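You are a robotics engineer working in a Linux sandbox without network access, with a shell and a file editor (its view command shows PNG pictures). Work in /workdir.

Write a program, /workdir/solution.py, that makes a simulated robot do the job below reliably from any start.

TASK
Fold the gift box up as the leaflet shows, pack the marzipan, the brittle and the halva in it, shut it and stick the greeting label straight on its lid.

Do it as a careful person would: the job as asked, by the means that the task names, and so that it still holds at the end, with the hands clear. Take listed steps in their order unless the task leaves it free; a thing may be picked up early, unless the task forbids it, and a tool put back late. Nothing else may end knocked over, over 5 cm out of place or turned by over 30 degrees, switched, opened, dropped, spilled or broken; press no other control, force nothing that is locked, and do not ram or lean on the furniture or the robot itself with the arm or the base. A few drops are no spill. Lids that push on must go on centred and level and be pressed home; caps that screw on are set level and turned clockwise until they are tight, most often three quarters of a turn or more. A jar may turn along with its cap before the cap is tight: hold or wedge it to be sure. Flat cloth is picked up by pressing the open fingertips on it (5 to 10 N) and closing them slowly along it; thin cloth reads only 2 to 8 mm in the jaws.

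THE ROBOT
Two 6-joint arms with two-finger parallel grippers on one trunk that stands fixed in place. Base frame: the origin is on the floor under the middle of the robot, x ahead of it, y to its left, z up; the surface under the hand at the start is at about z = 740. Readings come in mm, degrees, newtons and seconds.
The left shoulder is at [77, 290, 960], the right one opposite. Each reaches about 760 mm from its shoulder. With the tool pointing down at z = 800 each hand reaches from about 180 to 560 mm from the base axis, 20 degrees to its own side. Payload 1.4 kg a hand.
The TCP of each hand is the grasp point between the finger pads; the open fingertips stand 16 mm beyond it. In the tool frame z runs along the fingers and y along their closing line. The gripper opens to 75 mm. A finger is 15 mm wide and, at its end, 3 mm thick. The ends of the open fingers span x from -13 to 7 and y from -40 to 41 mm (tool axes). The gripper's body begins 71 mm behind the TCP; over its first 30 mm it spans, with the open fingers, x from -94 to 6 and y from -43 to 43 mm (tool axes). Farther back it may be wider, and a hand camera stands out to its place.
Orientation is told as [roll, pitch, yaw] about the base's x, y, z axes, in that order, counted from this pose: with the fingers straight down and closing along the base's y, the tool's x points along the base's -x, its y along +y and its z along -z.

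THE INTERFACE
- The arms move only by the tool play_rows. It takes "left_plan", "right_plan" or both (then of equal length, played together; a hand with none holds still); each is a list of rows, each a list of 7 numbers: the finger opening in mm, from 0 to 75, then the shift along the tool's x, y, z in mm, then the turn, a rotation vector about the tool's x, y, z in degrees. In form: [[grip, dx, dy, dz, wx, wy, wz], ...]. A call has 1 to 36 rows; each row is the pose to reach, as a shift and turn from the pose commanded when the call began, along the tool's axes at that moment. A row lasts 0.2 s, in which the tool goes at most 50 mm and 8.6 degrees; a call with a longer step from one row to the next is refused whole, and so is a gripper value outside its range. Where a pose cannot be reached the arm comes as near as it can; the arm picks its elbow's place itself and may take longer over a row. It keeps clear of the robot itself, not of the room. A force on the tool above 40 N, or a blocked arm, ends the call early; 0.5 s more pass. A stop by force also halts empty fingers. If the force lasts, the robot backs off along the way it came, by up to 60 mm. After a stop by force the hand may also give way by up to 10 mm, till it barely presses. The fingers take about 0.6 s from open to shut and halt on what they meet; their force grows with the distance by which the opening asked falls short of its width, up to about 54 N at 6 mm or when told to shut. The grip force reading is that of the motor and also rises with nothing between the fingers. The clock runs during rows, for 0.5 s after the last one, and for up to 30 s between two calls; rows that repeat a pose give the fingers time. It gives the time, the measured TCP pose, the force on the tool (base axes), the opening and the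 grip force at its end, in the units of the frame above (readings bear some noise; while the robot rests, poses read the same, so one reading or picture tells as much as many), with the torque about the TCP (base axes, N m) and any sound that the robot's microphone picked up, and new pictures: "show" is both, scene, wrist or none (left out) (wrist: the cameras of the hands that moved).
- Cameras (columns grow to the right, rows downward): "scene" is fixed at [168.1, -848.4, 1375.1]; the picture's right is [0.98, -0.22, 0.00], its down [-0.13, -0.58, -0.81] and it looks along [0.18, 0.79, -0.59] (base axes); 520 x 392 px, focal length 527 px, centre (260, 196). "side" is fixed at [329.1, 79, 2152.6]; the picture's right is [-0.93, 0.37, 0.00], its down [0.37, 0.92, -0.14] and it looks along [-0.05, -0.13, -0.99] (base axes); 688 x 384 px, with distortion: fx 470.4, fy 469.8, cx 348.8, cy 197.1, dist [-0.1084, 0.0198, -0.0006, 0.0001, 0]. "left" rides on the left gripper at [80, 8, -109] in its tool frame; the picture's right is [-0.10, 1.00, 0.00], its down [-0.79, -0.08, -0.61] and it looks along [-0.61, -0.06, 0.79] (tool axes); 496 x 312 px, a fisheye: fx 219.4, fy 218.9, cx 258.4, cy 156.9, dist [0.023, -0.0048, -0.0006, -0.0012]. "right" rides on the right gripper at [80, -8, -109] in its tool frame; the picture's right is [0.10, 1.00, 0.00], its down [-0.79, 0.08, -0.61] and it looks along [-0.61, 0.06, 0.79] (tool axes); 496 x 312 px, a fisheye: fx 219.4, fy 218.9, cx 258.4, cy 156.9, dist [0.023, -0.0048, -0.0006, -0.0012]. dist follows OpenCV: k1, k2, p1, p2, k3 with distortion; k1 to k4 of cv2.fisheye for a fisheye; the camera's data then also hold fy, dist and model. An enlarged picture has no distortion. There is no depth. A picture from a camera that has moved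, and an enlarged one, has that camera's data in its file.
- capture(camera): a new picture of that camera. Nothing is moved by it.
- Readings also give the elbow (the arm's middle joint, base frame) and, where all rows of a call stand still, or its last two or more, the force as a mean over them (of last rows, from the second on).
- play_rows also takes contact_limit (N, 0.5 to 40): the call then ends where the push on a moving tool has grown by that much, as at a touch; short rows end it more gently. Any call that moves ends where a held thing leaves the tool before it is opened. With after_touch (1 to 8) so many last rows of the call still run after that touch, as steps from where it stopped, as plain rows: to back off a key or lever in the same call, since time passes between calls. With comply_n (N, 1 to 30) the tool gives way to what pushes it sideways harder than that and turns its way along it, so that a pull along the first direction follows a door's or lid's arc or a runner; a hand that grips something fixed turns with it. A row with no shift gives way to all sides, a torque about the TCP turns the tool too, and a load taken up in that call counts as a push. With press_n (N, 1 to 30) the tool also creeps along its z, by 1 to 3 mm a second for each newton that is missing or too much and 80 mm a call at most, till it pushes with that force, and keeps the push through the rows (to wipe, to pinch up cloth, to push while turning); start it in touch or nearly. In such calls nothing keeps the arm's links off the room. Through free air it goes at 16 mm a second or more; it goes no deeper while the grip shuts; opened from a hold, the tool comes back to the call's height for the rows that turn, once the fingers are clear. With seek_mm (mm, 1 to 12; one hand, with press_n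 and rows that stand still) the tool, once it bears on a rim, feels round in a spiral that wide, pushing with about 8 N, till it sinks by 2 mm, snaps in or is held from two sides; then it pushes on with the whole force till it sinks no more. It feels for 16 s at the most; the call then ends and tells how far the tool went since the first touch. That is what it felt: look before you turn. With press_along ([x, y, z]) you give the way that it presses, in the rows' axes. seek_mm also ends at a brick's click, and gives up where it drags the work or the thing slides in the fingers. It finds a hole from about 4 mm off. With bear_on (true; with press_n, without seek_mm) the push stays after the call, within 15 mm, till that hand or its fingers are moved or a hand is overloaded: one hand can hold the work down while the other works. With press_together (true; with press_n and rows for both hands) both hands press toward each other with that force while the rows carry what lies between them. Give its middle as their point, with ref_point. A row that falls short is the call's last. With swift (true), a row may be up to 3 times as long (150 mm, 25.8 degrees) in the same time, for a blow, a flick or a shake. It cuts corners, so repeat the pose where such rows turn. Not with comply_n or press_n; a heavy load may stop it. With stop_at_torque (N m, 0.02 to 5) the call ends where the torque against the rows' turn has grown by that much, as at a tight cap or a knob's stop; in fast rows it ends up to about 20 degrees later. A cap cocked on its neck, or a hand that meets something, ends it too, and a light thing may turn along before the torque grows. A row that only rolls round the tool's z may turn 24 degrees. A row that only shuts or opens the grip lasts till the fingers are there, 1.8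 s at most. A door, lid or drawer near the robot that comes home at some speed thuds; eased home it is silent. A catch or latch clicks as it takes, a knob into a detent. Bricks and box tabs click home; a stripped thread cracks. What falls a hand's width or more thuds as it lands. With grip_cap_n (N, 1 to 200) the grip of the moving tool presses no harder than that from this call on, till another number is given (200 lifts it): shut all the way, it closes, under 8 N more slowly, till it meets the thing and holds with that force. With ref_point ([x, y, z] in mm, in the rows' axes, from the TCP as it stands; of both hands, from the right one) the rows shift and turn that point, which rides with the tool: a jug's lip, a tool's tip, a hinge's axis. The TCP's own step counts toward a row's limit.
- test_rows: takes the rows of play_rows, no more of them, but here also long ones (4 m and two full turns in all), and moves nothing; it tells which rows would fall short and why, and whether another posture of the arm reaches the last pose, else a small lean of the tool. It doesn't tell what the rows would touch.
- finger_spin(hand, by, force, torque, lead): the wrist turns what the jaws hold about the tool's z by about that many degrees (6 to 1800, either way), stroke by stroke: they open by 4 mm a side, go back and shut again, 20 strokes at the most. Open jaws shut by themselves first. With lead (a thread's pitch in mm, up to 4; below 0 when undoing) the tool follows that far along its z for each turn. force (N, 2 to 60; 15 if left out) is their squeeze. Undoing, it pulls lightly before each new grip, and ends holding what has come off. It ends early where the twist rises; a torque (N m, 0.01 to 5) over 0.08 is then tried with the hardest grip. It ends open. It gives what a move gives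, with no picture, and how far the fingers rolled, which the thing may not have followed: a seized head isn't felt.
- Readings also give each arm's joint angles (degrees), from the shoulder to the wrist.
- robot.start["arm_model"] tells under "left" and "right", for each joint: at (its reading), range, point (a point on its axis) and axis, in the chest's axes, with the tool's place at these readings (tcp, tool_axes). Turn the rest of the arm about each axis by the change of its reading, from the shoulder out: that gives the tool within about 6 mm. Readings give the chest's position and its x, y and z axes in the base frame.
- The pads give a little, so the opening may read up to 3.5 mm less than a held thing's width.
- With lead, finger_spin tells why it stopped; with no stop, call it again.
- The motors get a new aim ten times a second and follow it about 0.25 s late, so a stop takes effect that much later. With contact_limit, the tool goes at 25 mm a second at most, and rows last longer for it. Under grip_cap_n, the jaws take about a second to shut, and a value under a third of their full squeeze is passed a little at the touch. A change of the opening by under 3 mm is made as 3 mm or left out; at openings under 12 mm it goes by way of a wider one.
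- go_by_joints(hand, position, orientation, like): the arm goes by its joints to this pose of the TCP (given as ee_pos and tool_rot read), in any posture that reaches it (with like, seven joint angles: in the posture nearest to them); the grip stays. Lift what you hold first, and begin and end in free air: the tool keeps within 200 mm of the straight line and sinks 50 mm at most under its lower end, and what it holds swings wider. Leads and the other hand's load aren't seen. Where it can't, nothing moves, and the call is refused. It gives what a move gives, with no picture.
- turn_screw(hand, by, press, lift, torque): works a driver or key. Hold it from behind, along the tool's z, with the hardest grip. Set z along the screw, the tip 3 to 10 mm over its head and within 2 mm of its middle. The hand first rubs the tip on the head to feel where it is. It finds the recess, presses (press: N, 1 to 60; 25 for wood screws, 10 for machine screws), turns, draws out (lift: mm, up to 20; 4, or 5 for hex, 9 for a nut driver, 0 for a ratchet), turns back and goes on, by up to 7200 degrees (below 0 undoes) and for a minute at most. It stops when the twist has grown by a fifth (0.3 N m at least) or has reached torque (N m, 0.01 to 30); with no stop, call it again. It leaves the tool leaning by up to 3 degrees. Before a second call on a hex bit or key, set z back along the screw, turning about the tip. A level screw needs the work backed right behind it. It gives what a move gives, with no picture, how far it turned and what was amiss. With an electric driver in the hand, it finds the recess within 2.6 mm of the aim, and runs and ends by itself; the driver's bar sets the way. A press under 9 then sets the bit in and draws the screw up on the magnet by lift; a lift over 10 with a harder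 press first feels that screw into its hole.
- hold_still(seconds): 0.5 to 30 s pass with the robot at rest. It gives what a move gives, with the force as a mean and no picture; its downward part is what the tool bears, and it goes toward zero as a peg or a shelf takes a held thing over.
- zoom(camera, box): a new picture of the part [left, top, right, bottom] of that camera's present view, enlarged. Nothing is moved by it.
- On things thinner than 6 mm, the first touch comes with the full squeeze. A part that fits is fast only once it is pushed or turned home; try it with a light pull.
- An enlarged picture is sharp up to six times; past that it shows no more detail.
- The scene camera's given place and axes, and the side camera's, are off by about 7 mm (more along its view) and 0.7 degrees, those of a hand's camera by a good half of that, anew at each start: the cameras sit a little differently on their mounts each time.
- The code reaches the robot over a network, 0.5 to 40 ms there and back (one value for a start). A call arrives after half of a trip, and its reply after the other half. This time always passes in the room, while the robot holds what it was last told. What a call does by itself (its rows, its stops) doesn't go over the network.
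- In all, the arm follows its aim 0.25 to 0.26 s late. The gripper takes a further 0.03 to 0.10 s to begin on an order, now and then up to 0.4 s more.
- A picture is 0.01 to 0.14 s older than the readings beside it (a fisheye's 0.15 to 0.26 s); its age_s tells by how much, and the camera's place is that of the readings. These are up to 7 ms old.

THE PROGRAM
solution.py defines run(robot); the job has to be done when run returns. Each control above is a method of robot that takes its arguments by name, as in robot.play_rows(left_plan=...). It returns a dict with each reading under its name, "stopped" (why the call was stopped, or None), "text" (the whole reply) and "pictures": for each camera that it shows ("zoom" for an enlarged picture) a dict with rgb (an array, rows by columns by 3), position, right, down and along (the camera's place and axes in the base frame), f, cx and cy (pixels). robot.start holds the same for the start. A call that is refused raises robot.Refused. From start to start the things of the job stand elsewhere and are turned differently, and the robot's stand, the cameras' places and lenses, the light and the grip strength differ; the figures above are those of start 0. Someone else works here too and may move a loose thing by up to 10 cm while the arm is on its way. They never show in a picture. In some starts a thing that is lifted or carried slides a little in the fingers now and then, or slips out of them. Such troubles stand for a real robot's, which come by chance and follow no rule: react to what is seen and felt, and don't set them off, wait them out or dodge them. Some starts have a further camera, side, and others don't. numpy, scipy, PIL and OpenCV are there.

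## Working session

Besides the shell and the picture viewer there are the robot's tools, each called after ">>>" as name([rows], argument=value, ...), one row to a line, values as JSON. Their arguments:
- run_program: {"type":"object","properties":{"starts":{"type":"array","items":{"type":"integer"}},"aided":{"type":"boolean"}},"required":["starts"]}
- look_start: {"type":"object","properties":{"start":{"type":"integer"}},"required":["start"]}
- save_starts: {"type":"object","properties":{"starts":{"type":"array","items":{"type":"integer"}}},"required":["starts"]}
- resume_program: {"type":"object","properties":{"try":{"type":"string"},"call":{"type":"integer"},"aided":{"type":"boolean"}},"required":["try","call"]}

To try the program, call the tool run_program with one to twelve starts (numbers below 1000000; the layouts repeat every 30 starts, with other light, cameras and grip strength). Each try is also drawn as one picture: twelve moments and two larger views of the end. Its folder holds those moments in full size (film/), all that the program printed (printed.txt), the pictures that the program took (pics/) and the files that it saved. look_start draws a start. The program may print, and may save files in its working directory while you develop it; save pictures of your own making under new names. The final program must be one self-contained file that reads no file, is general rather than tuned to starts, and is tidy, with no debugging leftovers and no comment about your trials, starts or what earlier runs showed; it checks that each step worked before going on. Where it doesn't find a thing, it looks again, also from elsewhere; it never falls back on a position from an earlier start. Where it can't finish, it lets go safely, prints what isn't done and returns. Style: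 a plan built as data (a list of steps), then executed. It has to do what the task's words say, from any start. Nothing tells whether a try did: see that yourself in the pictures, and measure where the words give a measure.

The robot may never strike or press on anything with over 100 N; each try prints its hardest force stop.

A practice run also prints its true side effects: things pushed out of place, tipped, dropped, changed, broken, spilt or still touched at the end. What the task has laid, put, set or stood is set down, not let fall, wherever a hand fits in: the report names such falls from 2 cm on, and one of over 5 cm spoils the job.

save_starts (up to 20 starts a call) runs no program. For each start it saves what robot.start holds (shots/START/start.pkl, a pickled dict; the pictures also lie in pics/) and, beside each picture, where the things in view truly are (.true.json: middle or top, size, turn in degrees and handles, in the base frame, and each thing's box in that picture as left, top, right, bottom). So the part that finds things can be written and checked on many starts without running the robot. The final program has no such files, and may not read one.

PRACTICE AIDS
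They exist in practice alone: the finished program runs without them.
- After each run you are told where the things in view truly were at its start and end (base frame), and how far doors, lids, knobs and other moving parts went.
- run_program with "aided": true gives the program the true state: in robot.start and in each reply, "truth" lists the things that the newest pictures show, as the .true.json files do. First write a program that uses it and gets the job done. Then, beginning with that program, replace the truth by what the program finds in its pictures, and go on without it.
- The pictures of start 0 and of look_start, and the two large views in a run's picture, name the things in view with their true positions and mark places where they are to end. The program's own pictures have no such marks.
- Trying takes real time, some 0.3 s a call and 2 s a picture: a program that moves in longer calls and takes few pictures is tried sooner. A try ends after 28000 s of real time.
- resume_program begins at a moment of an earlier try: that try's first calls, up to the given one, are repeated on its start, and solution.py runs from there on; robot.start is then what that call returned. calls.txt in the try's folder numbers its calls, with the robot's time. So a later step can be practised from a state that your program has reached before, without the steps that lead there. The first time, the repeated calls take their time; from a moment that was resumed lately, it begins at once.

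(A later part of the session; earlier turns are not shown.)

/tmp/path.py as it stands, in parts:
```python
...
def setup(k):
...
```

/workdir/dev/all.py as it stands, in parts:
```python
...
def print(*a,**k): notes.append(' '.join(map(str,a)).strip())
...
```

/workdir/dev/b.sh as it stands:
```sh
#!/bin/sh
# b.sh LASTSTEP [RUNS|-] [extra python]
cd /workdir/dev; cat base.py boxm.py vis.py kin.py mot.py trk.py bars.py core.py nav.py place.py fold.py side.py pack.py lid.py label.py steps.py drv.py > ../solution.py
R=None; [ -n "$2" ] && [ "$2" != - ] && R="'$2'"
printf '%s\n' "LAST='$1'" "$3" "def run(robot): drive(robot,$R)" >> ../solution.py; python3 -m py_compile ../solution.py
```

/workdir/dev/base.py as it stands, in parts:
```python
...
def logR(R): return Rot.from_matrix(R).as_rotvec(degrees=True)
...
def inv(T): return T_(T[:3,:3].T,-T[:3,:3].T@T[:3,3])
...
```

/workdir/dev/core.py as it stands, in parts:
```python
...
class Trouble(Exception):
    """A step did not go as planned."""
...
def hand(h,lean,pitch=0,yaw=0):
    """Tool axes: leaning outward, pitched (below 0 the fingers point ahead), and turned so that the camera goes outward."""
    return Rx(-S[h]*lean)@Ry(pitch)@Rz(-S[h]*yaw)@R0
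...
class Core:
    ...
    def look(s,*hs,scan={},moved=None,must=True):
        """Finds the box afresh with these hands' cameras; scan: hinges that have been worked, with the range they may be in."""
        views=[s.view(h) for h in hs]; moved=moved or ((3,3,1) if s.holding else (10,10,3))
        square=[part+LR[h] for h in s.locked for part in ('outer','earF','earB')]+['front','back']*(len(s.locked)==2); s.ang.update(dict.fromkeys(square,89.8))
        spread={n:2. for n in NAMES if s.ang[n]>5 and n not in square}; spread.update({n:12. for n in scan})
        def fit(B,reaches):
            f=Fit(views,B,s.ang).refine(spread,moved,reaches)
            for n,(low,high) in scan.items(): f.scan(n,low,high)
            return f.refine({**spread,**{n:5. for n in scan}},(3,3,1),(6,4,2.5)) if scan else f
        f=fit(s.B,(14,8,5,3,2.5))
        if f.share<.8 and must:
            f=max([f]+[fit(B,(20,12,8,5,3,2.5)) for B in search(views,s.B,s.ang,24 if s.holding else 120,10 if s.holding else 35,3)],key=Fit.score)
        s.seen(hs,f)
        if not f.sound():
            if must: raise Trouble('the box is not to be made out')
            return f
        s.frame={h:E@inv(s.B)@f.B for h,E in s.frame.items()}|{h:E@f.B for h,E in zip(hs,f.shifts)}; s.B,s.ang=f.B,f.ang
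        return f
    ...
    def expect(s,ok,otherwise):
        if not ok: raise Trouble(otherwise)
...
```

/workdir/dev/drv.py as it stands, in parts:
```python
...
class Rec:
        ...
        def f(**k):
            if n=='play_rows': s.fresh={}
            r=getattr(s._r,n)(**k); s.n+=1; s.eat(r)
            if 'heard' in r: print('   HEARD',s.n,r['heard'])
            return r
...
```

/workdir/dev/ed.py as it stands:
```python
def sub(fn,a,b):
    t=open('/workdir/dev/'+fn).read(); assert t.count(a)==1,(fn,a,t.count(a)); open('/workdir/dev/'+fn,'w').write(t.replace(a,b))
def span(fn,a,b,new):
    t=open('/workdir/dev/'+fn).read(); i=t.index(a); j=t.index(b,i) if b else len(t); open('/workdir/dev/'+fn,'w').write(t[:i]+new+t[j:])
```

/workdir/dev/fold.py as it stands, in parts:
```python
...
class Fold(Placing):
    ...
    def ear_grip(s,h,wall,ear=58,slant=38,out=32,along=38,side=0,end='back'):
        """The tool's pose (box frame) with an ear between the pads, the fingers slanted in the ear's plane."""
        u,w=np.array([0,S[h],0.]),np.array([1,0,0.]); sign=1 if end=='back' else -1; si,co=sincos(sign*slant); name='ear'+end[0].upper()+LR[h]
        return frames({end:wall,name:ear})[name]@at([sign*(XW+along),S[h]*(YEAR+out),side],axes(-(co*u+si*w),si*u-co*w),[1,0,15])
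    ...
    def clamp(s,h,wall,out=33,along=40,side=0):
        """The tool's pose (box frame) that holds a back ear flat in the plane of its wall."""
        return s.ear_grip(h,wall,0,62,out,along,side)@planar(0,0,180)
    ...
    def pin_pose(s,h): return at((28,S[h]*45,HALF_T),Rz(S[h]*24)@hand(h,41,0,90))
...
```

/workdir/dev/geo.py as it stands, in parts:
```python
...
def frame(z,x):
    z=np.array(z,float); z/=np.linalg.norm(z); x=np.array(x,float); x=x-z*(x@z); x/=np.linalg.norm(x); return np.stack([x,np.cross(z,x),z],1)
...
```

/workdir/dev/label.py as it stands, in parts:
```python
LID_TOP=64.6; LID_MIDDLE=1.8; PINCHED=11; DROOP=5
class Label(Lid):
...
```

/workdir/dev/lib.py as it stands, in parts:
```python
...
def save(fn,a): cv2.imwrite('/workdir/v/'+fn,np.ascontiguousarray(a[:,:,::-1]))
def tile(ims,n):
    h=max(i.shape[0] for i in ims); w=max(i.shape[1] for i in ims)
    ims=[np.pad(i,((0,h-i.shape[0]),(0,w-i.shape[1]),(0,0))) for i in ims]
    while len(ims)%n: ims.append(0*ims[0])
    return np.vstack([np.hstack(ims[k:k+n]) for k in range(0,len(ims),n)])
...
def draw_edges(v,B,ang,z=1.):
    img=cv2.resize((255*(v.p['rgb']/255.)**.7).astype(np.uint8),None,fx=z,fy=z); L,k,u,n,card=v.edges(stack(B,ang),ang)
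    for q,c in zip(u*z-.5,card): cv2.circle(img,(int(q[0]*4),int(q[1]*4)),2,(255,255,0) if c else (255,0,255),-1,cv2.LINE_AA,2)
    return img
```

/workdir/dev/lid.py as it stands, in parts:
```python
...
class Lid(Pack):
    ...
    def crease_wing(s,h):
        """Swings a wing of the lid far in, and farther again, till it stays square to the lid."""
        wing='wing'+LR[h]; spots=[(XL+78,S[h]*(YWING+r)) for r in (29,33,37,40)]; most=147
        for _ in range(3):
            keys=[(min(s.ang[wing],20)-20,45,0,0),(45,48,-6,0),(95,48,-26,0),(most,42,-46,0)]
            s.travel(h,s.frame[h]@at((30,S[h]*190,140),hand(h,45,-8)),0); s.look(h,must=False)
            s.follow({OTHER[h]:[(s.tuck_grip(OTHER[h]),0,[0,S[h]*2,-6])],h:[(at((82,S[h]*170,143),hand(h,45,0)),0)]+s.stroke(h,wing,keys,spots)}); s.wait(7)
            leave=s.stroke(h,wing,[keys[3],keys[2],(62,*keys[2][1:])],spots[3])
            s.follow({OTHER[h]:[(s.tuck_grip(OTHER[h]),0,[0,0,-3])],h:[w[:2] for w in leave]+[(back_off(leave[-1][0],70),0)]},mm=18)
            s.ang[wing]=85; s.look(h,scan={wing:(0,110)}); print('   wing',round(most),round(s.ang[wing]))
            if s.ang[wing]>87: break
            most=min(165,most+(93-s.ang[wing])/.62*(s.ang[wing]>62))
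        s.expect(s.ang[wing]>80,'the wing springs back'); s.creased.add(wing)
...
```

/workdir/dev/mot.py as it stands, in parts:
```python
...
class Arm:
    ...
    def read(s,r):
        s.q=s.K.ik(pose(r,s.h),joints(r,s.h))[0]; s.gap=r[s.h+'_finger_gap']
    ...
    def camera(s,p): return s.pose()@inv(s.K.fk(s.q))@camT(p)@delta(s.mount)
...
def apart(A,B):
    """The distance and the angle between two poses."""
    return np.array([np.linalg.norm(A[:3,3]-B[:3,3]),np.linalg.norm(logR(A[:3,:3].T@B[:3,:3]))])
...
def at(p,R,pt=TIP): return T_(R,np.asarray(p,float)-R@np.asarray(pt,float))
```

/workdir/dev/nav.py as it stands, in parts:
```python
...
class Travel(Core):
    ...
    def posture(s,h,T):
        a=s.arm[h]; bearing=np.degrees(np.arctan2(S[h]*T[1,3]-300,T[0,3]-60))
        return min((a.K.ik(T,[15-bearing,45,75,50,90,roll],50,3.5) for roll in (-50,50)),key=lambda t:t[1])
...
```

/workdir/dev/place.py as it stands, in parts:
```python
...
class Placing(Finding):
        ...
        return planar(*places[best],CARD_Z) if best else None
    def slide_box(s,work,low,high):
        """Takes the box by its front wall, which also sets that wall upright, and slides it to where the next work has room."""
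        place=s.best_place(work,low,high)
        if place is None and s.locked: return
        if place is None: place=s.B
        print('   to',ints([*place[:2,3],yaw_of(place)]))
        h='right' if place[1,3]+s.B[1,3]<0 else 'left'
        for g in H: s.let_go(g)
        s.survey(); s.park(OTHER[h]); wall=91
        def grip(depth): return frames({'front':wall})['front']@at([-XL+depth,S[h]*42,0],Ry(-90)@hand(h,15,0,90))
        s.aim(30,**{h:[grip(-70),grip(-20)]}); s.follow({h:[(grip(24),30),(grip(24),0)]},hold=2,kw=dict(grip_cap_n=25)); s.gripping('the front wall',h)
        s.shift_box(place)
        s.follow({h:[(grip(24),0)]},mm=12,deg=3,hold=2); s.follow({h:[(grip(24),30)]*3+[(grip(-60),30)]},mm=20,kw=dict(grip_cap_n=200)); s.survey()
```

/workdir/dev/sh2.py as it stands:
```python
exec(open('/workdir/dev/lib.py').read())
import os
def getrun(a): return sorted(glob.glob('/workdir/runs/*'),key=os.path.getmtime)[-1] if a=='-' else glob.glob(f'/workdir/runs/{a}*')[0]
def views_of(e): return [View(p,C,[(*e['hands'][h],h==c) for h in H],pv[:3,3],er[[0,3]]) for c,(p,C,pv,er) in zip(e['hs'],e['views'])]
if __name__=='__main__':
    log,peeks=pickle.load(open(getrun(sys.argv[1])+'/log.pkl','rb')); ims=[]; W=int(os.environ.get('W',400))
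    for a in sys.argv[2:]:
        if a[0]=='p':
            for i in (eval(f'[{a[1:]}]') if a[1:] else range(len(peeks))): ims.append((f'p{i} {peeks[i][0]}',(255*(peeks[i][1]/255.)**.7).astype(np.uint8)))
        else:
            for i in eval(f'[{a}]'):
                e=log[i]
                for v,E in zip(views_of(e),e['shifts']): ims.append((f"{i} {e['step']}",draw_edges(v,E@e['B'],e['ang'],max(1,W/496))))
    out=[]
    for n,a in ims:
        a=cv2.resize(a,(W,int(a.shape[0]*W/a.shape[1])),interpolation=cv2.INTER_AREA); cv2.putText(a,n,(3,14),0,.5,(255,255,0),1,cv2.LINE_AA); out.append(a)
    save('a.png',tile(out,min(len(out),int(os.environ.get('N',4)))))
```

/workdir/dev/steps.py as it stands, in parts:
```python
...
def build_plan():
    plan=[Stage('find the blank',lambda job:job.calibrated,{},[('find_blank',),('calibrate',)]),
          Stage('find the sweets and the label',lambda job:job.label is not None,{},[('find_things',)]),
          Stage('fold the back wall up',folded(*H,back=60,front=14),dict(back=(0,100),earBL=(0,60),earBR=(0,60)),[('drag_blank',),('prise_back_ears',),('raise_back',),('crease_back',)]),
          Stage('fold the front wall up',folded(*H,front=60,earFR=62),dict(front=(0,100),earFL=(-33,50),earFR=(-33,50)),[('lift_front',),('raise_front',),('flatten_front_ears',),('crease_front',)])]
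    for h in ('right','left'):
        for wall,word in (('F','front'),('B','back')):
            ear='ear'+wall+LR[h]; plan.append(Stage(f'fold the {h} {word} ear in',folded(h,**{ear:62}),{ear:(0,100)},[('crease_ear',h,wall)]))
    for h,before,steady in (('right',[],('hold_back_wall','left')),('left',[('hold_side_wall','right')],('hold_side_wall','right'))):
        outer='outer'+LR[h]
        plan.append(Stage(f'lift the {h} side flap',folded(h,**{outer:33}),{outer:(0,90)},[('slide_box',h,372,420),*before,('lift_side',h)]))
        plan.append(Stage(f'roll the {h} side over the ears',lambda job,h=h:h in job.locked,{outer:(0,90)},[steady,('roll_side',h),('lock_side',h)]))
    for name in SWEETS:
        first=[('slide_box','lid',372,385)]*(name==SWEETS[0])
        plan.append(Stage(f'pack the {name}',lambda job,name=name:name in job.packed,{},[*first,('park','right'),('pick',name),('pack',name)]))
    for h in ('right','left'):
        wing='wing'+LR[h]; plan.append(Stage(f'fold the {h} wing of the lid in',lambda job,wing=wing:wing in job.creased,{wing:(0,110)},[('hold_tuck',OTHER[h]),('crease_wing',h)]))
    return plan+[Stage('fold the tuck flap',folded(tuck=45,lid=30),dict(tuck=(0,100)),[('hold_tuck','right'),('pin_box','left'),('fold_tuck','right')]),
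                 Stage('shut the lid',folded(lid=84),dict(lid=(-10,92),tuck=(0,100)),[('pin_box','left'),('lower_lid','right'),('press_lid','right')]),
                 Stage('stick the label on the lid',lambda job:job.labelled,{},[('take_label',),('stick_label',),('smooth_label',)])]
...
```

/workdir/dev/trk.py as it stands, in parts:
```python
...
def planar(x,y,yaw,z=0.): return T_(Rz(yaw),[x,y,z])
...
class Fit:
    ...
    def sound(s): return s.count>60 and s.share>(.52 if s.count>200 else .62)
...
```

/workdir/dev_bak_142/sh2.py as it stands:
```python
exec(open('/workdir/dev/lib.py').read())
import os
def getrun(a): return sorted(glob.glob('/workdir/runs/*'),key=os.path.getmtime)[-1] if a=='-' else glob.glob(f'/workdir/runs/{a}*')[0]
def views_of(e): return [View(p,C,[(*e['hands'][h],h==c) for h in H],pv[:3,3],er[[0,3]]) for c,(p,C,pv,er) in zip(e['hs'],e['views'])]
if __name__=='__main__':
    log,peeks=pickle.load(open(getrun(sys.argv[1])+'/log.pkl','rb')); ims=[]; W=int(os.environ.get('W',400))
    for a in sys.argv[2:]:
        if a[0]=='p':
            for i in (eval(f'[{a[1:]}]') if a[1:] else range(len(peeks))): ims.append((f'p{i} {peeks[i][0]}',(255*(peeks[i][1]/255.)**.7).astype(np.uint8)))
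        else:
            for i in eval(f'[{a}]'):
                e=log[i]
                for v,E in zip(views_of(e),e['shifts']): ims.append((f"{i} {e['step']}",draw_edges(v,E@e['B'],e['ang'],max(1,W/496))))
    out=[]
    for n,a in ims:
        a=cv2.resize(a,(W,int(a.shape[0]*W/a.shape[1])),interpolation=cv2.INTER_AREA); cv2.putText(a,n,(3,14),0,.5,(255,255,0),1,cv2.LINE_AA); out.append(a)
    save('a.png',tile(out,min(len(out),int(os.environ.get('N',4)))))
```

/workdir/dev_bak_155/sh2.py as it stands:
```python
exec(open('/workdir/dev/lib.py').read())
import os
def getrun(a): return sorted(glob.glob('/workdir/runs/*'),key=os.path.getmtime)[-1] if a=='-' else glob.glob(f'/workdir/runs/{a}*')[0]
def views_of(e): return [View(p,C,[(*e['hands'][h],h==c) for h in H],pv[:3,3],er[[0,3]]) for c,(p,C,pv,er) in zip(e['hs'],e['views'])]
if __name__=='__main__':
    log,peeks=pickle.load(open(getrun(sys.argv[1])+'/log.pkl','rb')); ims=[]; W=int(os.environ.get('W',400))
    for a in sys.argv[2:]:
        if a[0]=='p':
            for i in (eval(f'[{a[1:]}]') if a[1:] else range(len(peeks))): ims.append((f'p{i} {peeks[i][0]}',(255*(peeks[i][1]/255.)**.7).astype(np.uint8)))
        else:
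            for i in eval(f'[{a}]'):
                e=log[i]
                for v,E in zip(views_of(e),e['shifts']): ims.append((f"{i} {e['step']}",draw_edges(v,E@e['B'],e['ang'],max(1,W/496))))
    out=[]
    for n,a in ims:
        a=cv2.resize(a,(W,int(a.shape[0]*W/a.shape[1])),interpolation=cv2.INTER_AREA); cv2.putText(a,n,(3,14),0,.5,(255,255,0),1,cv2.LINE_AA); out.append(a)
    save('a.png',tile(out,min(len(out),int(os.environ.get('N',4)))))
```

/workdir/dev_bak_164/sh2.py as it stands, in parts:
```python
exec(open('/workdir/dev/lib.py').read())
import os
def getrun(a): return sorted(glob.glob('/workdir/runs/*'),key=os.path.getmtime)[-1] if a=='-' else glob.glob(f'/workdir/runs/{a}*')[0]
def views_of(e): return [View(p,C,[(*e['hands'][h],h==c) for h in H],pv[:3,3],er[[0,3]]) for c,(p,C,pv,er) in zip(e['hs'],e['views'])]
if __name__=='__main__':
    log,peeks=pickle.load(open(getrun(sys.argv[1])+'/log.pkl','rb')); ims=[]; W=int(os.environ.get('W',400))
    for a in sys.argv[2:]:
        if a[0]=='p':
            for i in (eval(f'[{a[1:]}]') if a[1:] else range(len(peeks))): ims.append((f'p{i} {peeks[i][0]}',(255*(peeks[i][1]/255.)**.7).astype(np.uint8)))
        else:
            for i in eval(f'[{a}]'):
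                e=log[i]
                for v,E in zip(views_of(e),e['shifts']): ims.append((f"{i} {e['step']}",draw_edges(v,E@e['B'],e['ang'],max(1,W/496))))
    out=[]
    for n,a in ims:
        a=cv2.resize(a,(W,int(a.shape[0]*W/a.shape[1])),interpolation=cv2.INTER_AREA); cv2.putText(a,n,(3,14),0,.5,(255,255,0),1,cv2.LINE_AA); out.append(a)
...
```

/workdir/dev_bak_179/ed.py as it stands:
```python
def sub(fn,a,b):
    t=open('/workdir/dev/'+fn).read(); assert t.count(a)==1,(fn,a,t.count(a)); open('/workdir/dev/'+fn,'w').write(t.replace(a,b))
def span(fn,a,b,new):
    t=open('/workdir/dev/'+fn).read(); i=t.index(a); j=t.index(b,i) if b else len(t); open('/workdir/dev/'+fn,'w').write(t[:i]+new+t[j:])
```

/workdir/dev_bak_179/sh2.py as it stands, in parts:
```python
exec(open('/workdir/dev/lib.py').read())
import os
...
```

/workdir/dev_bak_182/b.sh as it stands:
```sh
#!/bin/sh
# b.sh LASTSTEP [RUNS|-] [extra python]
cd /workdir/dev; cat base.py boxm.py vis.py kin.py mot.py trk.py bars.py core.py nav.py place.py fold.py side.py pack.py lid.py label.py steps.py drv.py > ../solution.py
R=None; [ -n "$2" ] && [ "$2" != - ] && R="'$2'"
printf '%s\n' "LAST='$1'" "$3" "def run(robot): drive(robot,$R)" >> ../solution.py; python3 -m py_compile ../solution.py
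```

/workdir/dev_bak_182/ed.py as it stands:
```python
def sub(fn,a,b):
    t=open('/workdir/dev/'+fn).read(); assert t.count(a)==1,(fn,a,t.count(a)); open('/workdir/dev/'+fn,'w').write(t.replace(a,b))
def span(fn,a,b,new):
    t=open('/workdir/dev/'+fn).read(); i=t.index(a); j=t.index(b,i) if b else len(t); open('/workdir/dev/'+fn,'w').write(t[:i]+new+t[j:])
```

View /workdir/v/a.png

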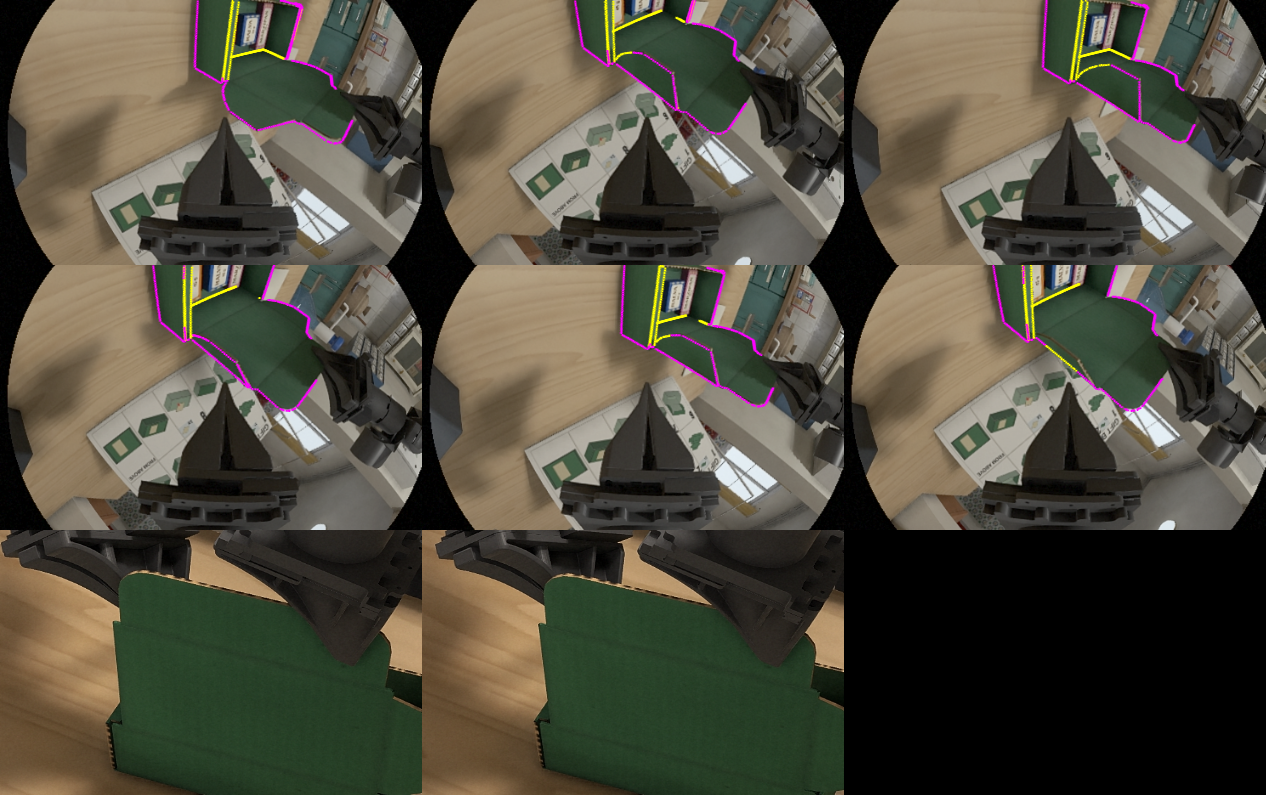

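```bash
cd /workdir; python3 - <<'E'
exec(open('/workdir/dev/ed.py').read())
sub('lid.py',"for r in (29,33,37,40)]","for r in (29,32,34,35)]")
sub('lid.py',"most=min(165,most+(93-s.ang[wing])/.62*(s.ang[wing]>62))","most=min(160,most+(92-s.ang[wing])/.62*(s.ang[wing]>78))")
E
cat > /tmp/rch.py <<'E'
exec(open('/tmp/path.py').read().split("if __name__")[0])
s=setup(13); h='left'
for x,y in ((390,-100),(390,-130),(410,-120),(410,-140),(425,-145),(440,-148)):
    B=planar(x,y,0,CARD_Z)
    poses=dict(pinF=at((-5,45,0),hand(h,25,0,90)),pinB=at((5,45,0),hand(h,25,0,90)),pinF2=at((-5,45,0),hand(h,35,-10,90)),base=s.pin_pose(h),earB=at((88,128,25),hand(h,45,-12)),clamp=s.clamp(h,86),grip=s.ear_grip(h,48))
    print(x,y,round(np.hypot(x-60,y+45-300)),{k:round(s.posture(h,B@T)[0][2]) for k,T in poses.items()})
E
OMP_NUM_THREADS=1 python3 /tmp/rch.py; grep -h "crease_front @\|raise_back @\|crease_ear left B @" runs/18[04]_start*/log.txt | awk '{printf "%s ", ($2=="crease_ear")? $7"\n" : $5}'
```

```text
390 -100 485 {'pinF': 87, 'pinB': 84, 'pinF2': 108, 'base': 105, 'earB': 96, 'clamp': 91, 'grip': 75}
390 -130 507 {'pinF': 79, 'pinB': 76, 'pinF2': 101, 'base': 99, 'earB': 93, 'clamp': 86, 'grip': 69}
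410 -120 513 {'pinF': 76, 'pinB': 73, 'pinF2': 99, 'base': 96, 'earB': 88, 'clamp': 82, 'grip': 62}
410 -140 528 {'pinF': 70, 'pinB': 66, 'pinF2': 94, 'base': 92, 'earB': 85, 'clamp': 77, 'grip': 57}
425 -145 542 {'pinF': 63, 'pinB': 59, 'pinF2': 89, 'base': 87, 'earB': 79, 'clamp': 70, 'grip': 46}
440 -148 554 {'pinF': 55, 'pinB': 50, 'pinF2': 84, 'base': 81, 'earB': 73, 'clamp': 63, 'grip': 31}
400,-20,14,0 406,-11,13,0 406,-11,13,0
 403,-149,16,0 389,-145,-18,0 399,-132,-4,0
 388,-81,-1,0 406,-75,-8,0 407,-75,-8,0
 403,-76,6,0 405,-78,4,0 406,-78,4,0
 391,-2,-10,1 398,-8,-11,0 398,-8,-11,0
 401,-105,-7,0 409,-105,-9,0 409,-106,-9,0
 402,-81,-2,1 418,-81,-8,0 420,-81,-8,0
 396,-61,-10,0 406,-63,-16,0 406,-63,-16,0
 436,-128,-5,0 447,-130,-5,0 417,64,5,0 425,77,3,0 426,78,3,0
 400,3,7,1 411,16,4,0 411,16,4,0
 397,-88,-1,0 409,-91,-6,0 403,-99,-3,0
 
```

```bash
cd /workdir; sed -n '/^9 flatten/,/^13 rec/p' runs/184_start43/log.txt | cut -c1-130; python3 - <<'E'
exec(open('/workdir/dev/sh2.py').read().split("if __name__")[0])
log,_=pickle.load(open(getrun('184_start43')+'/log.pkl','rb')); ims=[]
for i in range(17,21):
    e=log[i]; print(i,np.round([*e['trueB'][:2,3]]),[np.round((inv(e['trueB'])@E@e['B'])[:3,3]) for E in e['shifts']])
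    for v,E in zip(views_of(e),e['shifts']): ims.append(draw_edges(v,E@e['B'],e['ang'],.85))
save('a.png',tile(ims,3))
E
```

```text
9 flatten_front_ears @ 115 445,-129,-6,0  back=74 earBL=16 front=38
to right
   insist 8 8,-2,1 1,-1,6
   insist 8 7,-0,2 -2,-2,11
10 crease_front @ 128 447,-130,-5,0 FRONT=88 BACK=73 earBL=16 earBR=7 earFL=-13
  look#18 l 153 0.66 d2,-27,-3
   hold -12.2 -1.9 -5,4,20
   ahead 0
  look#19 r 364 0.86 d-22,-14,-2
11 crease_ear right F @ 140 489,-148,-1,0  back=72 earBL=16 earFL=-13 front=88
  look#21 l 80 0.14 d-40,11,6
   HITCH stopped in row 8 (left hand): the force on the tool passed its limit at 40 N (the readings 474,-109,774 F6,-5,3 F-0,-0,-1
fold the right front ear in: stopped in row 8 (left hand): the force on the tool passed its limit at 40 N (the readings are from a
  look#22 lr 722 0.74 d-7,-22,-3 earFR=48(4)
13 recover @ 154 516,-155,-5,0 FRONT=88 BACK=72 EARBL=14 earBR=7 earFL=-13
17 [ 447. -130.] [array([-13., -14.,   0.]), array([ -7., -16.,   1.])]
18 [ 447. -130.] [array([  4., -29.,  18.])]
19 [ 474. -147.] [array([-11., -16.,   5.])]
20 [ 489. -148.] [array([ -9., -19.,  -1.])]
```

View /workdir/v/a.png

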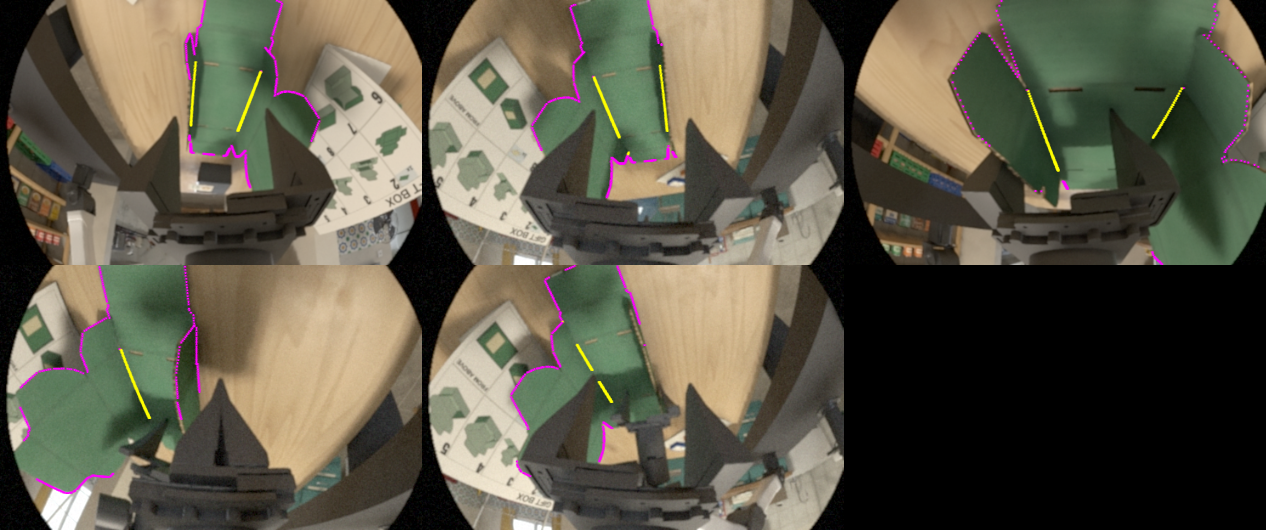

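```bash
cd /workdir; cat > /tmp/outl.py <<'E'
import glob,re,pickle,numpy as np,sys
exec(open('/workdir/dev/base.py').read())
Z=[]
for run in sorted(glob.glob('runs/1[678]*_start*')):
    try: log,_=pickle.load(open(run+'/log.pkl','rb'))
    except Exception: continue
    if len(log)<20: continue
    txt={int(m[1]):m[2] for m in re.finditer(r'look#(\d+) \w+ (\d+ \S+)',open(run+'/log.txt').read())}
    rows=[(i,e['step'],h,(E@e['B'])[:3,3]-e['trueB'][:3,3],(inv(e['B'])@E@e['B'])[:3,3],np.linalg.norm(logR(E[:3,:3]))) for i,e in enumerate(log) for h,E in zip(e['hs'],e['shifts'])]
    med=np.median([r[3] for r in rows],0)
    for i,st,h,d,sh,rot in rows:
        Z.append(np.r_[np.abs(d-med),rot])
        if (np.linalg.norm(d-med)>14 or abs(sh[2])>11) and '174_start3' not in run: print(run[5:],i,st,h,'err',np.round(d-med),'shift',np.round(sh),round(rot,1),txt.get(i,''))
print(len(Z),np.percentile(Z,[50,90,99],axis=0).round(1))
E
python3 /tmp/outl.py
```

```text
164_start5 17 10crease_front right err [  5.   1. -17.] shift [ -5. -13. -14.] 3.9 427 0.76
180_start13 67 55lower_lid right err [13.  6. -7.] shift [14.  2. -4.] 3.0 
180_start5 61 48press_lid left err [-4.  1. 10.] shift [-8.  0. 14.] 3.5 745 0.65
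184_start0 37 20slide_box left err [ 1. -3. 10.] shift [-1. -5. 12.] 1.9 
184_start43 18 11crease_ear left err [ 10. -14.  16.] shift [ 2. -2. 18.] 2.0 153 0.66
184_start43 21 12crease_ear left err [-30.  34.  -3.] shift [-0.  5. -1.] 2.7 80 0.14
184_start8 16 11crease_ear left err [14. -7. -6.] shift [ 2. -3. -4.] 1.5 327 0.57
1797 [[1.4 1.7 1.5 0.7]
 [4.  4.6 3.9 1.5]
 [9.5 7.8 7.4 3.2]]
```

```bash
cd /workdir; python3 - <<'E'
exec(open('/workdir/dev/ed.py').read())
sub('core.py',"""        if not f.sound():
            if must: raise Trouble('the box is not to be made out')
            return f
""","""        if must: s.expect(f.sound(),'the box is not to be made out')
        elif not f.sound() or f.share<.75 and max(apart(E@f.B,s.frame[h])[0] for h,E in zip(hs,f.shifts))>16: return f
""")
sub('place.py',"    def slide_box(s,work,low,high):",'''    def fetch_box(s):
        """Slides the box back if the work has pushed it far out."""
        if s.B[0,3]>438: s.slide_box('walls',375,400)
    def slide_box(s,work,low,high):''')
sub('steps.py',"[('crease_ear',h,wall)]","[('fetch_box',),('crease_ear',h,wall)]")
sub('steps.py',"TRIES=3","TRIES=4")
E
cat dev/label.py; grep -h -A3 "   tilt" runs/18[04]_start*/log.txt | grep "^   [01]\.\|look" | cut -c1-120
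```

```text
LID_TOP=64.6; LID_MIDDLE=1.8; PINCHED=11; DROOP=5
class Label(Lid):
    def label_grip(s):
        """How the right hand can both take the label and lay it: the tool's pose at the pinched spot, with the label straight ahead."""
        def cost(G):
            take=s.label@planar(PINCHED-42.5,0,0)@T_(Ry(45),[0,0,0])@G; lay=s.B@T_(Ry(34),[-30,0,70])@G
            return sum(s.posture('right',T)[1] for T in (take,back_off(take,50),lay,up(lay,60)))
        options=[(side,lean,at([0,0,0],Ry(-90)@hand('right',lean,0,side))) for side in (90,-90) for lean in range(-20,41,10)]
        return min(options,key=lambda o:10*cost(o[2])+abs(o[1])*.1+(o[0]<0))[2]
    def spot_label(s):
        """Looks for the label with the right hand's camera. Returns how far it is from where it was last seen."""
        v=s.view('right'); old=s.label; T,share,shown=fit_block(v,'label',old,(12,12,5,.01,.01,10))
        if share*shown<.6:
            T,share=find_label(v)
            if share<.5: return np.inf
        print('   label',f'{share:.2f} {shown:.2f}',ints(T[:3,3]-old[:3,3]))
        s.label=T; return np.linalg.norm(T[:2,3]-old[:2,3])+abs(yaw_of(inv(old)@T))
    def take_label(s):
        """Pinches the end of the label that stands over the feeder's edge, and peels it off."""
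        h='right'; gap=36; s.let_go('left'); s.park('left')
        def pinch(x=0,z=0): return s.label@T_(Ry(45),[PINCHED-41+x,0,z])@s.pinch
        for _ in range(4):
            s.pinch=s.label_grip(); s.travel(h,back_off(pinch(0,15),70),gap); off=s.spot_label()
            if off==np.inf: s.label=s.hunt('label')['label']
            if off>40: continue
            s.reach(h,back_off(pinch(),35))
            if s.spot_label()<10 and s.reach(h,pinch(),s.trimmed(h,pinch())): break
        else: raise Trouble('the hand does not get to the label')
        s.check_pinch(); s.shut(h,25); s.wait(1)
        s.move(mm=8,hold=2,**{h:[pinch(-6,8),pinch(-25,25),pinch(-45,75)]})
    def stick_label(s):
        """Holds the label over the lid till the left hand's camera sees it straight, lays it down from its far end and pins it."""
        h='right'; free=85-PINCHED; end=np.array([LID_MIDDLE+42.5,0,LID_TOP])
        def held(tilt,slope,rise=0):
            si,co=sincos(slope); return T_(Ry(tilt),end+[-free*co*(1-((tilt-slope)/170)**2),0,rise+free*si])@s.pinch
        tilt=next((a for a in (28,33,38) if s.in_reach(h,s.frame[h]@held(a,0))),44); F=s.frame[h]; slope=tilt+DROOP; print('   tilt',tilt)
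        s.travel(h,F@held(tilt,slope,45),0,[np.array([(0,0,90.)])])
        s.travel('left',s.frame['left']@back_off(at([20,5,95],hand('left',32,0,90)),65),0)
        for _ in range(5):
            s.move(mm=10,hold=2,**{h:[F@held(tilt,slope,z) for z in (20,12)]}); s.look('left')
            L,share,shown=fit_block(s.view('left'),'label',s.frame['left']@at(end+[0,0,12],Ry(slope),[42.5,0,0]),(8,8,6,4,6,5),(22,14,8,4,3))
            L=inv(s.frame['left'])@L; tip=tf(L,[42.5,0,0]); turn=np.degrees(np.arctan2(-L[0,1],L[1,1]))
            print(f'   {share:.2f} {shown:.2f}',tip-end,logR(L[:3,:3]),s.label_truth())
            s.expect(share*shown>.45,'the label is not in the jaws')
            if np.linalg.norm((tip-end-[0,0,12])*[1,1,.5])<2.2 and abs(turn)<1: break
            F=F@interp(np.eye(4),planar(*end[:2],0,end[2]+12)@inv(planar(*tip[:2],turn,tip[2])),.85)
        s.move(mm=5,hold=2,**{h:[F@held(tilt,a) for a in np.linspace(slope,10,5)]})
        P=at([18,8,LID_TOP],hand('left',35,0,90)); s.follow({'left':[(up(P,25),0),(P,0),(P,0,[0,0,-7])]},hold=3); s.holding={'left'}
        T=held(tilt,10); s.move(hold=4,kw=dict(grip_cap_n=200),**{h:(F@T,12)})
        s.move(mm=5,**{h:(F@planar(-28,0,0)@T,12)}); s.move(mm=20,**{h:[(F@planar(x,y,0,z)@T,12) for x,y,z in ((-40,-25,45),(-25,-140,80))]})
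        s.travel(h,s.home_pose(h),OPEN)
    def smooth_label(s):
        """Presses the label on all along its length."""
        way=[]; s.holding=set()
        for x in np.linspace(36,-36,6):
            P=at([LID_MIDDLE+x,0,LID_TOP],hand('left',20,0,90)); way+=[(up(P,14),0),(P,0),(P,0,[0,0,-8]),(P,0,[0,0,-8]),(P,0),(up(P,14),0),(up(P,14),0)]
        s.follow({'left':[(up(inv(s.frame['left'])@s.arm['left'].goal,14),0)]*2+way+[(up(P,60),0)]}); s.survey(); s.labelled=True
   0.94 0.68 [-1.8  0.6 11.1] [ 0.6 33.9  0.6] 11,-2,96,1,35
  look#55 l 297 0.73 d5,1,0 tuck=81(95)
   1.00 0.60 [ 0.7  0.5 10.7] [ 1.  38.4  0.2] 15,-3,100,-0,40
   0.96 0.75 [-0.6  3.6  9. ] [ 1.6 33.3  1.2] 13,-6,88,-0,35
   0.98 0.72 [-0.3  0.4 11.3] [ 2.  32.8  0.4] 13,-9,90,-1,35
  look#62 l 263 0.74 d4,-10,1 tuck=84(99)
   1.00 0.62 [-0.3 -2.9 13.6] [-0.6 33.7 -1.2] 7,-7,102,-1,36
  look#63 l 258 0.76 d-1,-9,-0 tuck=84(99)
  look#58 l 306 0.74 d5,-1,-1 tuck=81(89)
   0.96 0.62 [ 2.3 -2.5 13.6] [ 0.2 33.2 -0.7] 15,-5,96,-1,34
  look#59 l 304 0.81 d6,-1,-1 tuck=81(89)
  look#60 l 193 0.76 d-12,-8,-1 tuck=98(89) wingL=90(98)
   1.00 0.79 [ 4.9  1.4 10.7] [ 0.1 33.7 -0.1] 14,-2,96,-1,33
  look#61 l 197 0.74 d-12,-8,-1 tuck=98(89) wingL=90(98)
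   1.00 0.57 [ 1.5 -4.6 15.2] [ 0.9 49.1 -0.8] 17,-12,108,-1,49
   1.00 0.58 [-0.8 -0.7 12.1] [ 0.  50.2 -0.1] 15,-9,104,-0,50
  look#62 l 331 0.72 d-10,2,1 tuck=81(89)
   1.00 0.68 [ 4.8  0.1 11.6] [-0.2 34.2  0.3] 14,-1,100,0,35
  look#63 l 328 0.71 d-11,4,1 tuck=81(89)
  look#53 l 324 0.80 d4,-8,-1 tuck=81(89)
   0.27 0.68 [ 5.3 -3.  17.4] [-3.1 24.4 -4.5] 89,-353,74,-31,1
   1.00 0.65 [ 0.2 -1.5 13. ] [ 0.4 34.3  0.5] 9,-4,98,-0,35
```

```bash
cd /workdir; python3 - <<'E'
exec(open('/workdir/dev/ed.py').read())
sub('label.py',"end=np.array([LID_MIDDLE+42.5,0,LID_TOP])","end=np.array([LID_MIDDLE+42.5,0,LID_TOP])+GLARE")
sub('label.py',"class Label(Lid):","# A white label looks a little larger than it is, and so this much nearer to the left hand's camera.\nGLARE=np.array([-2,5,0])\nclass Label(Lid):")
E
dev/b.sh end - 'MAXT=4; PEEK=0'
```

```text
(no output)
```

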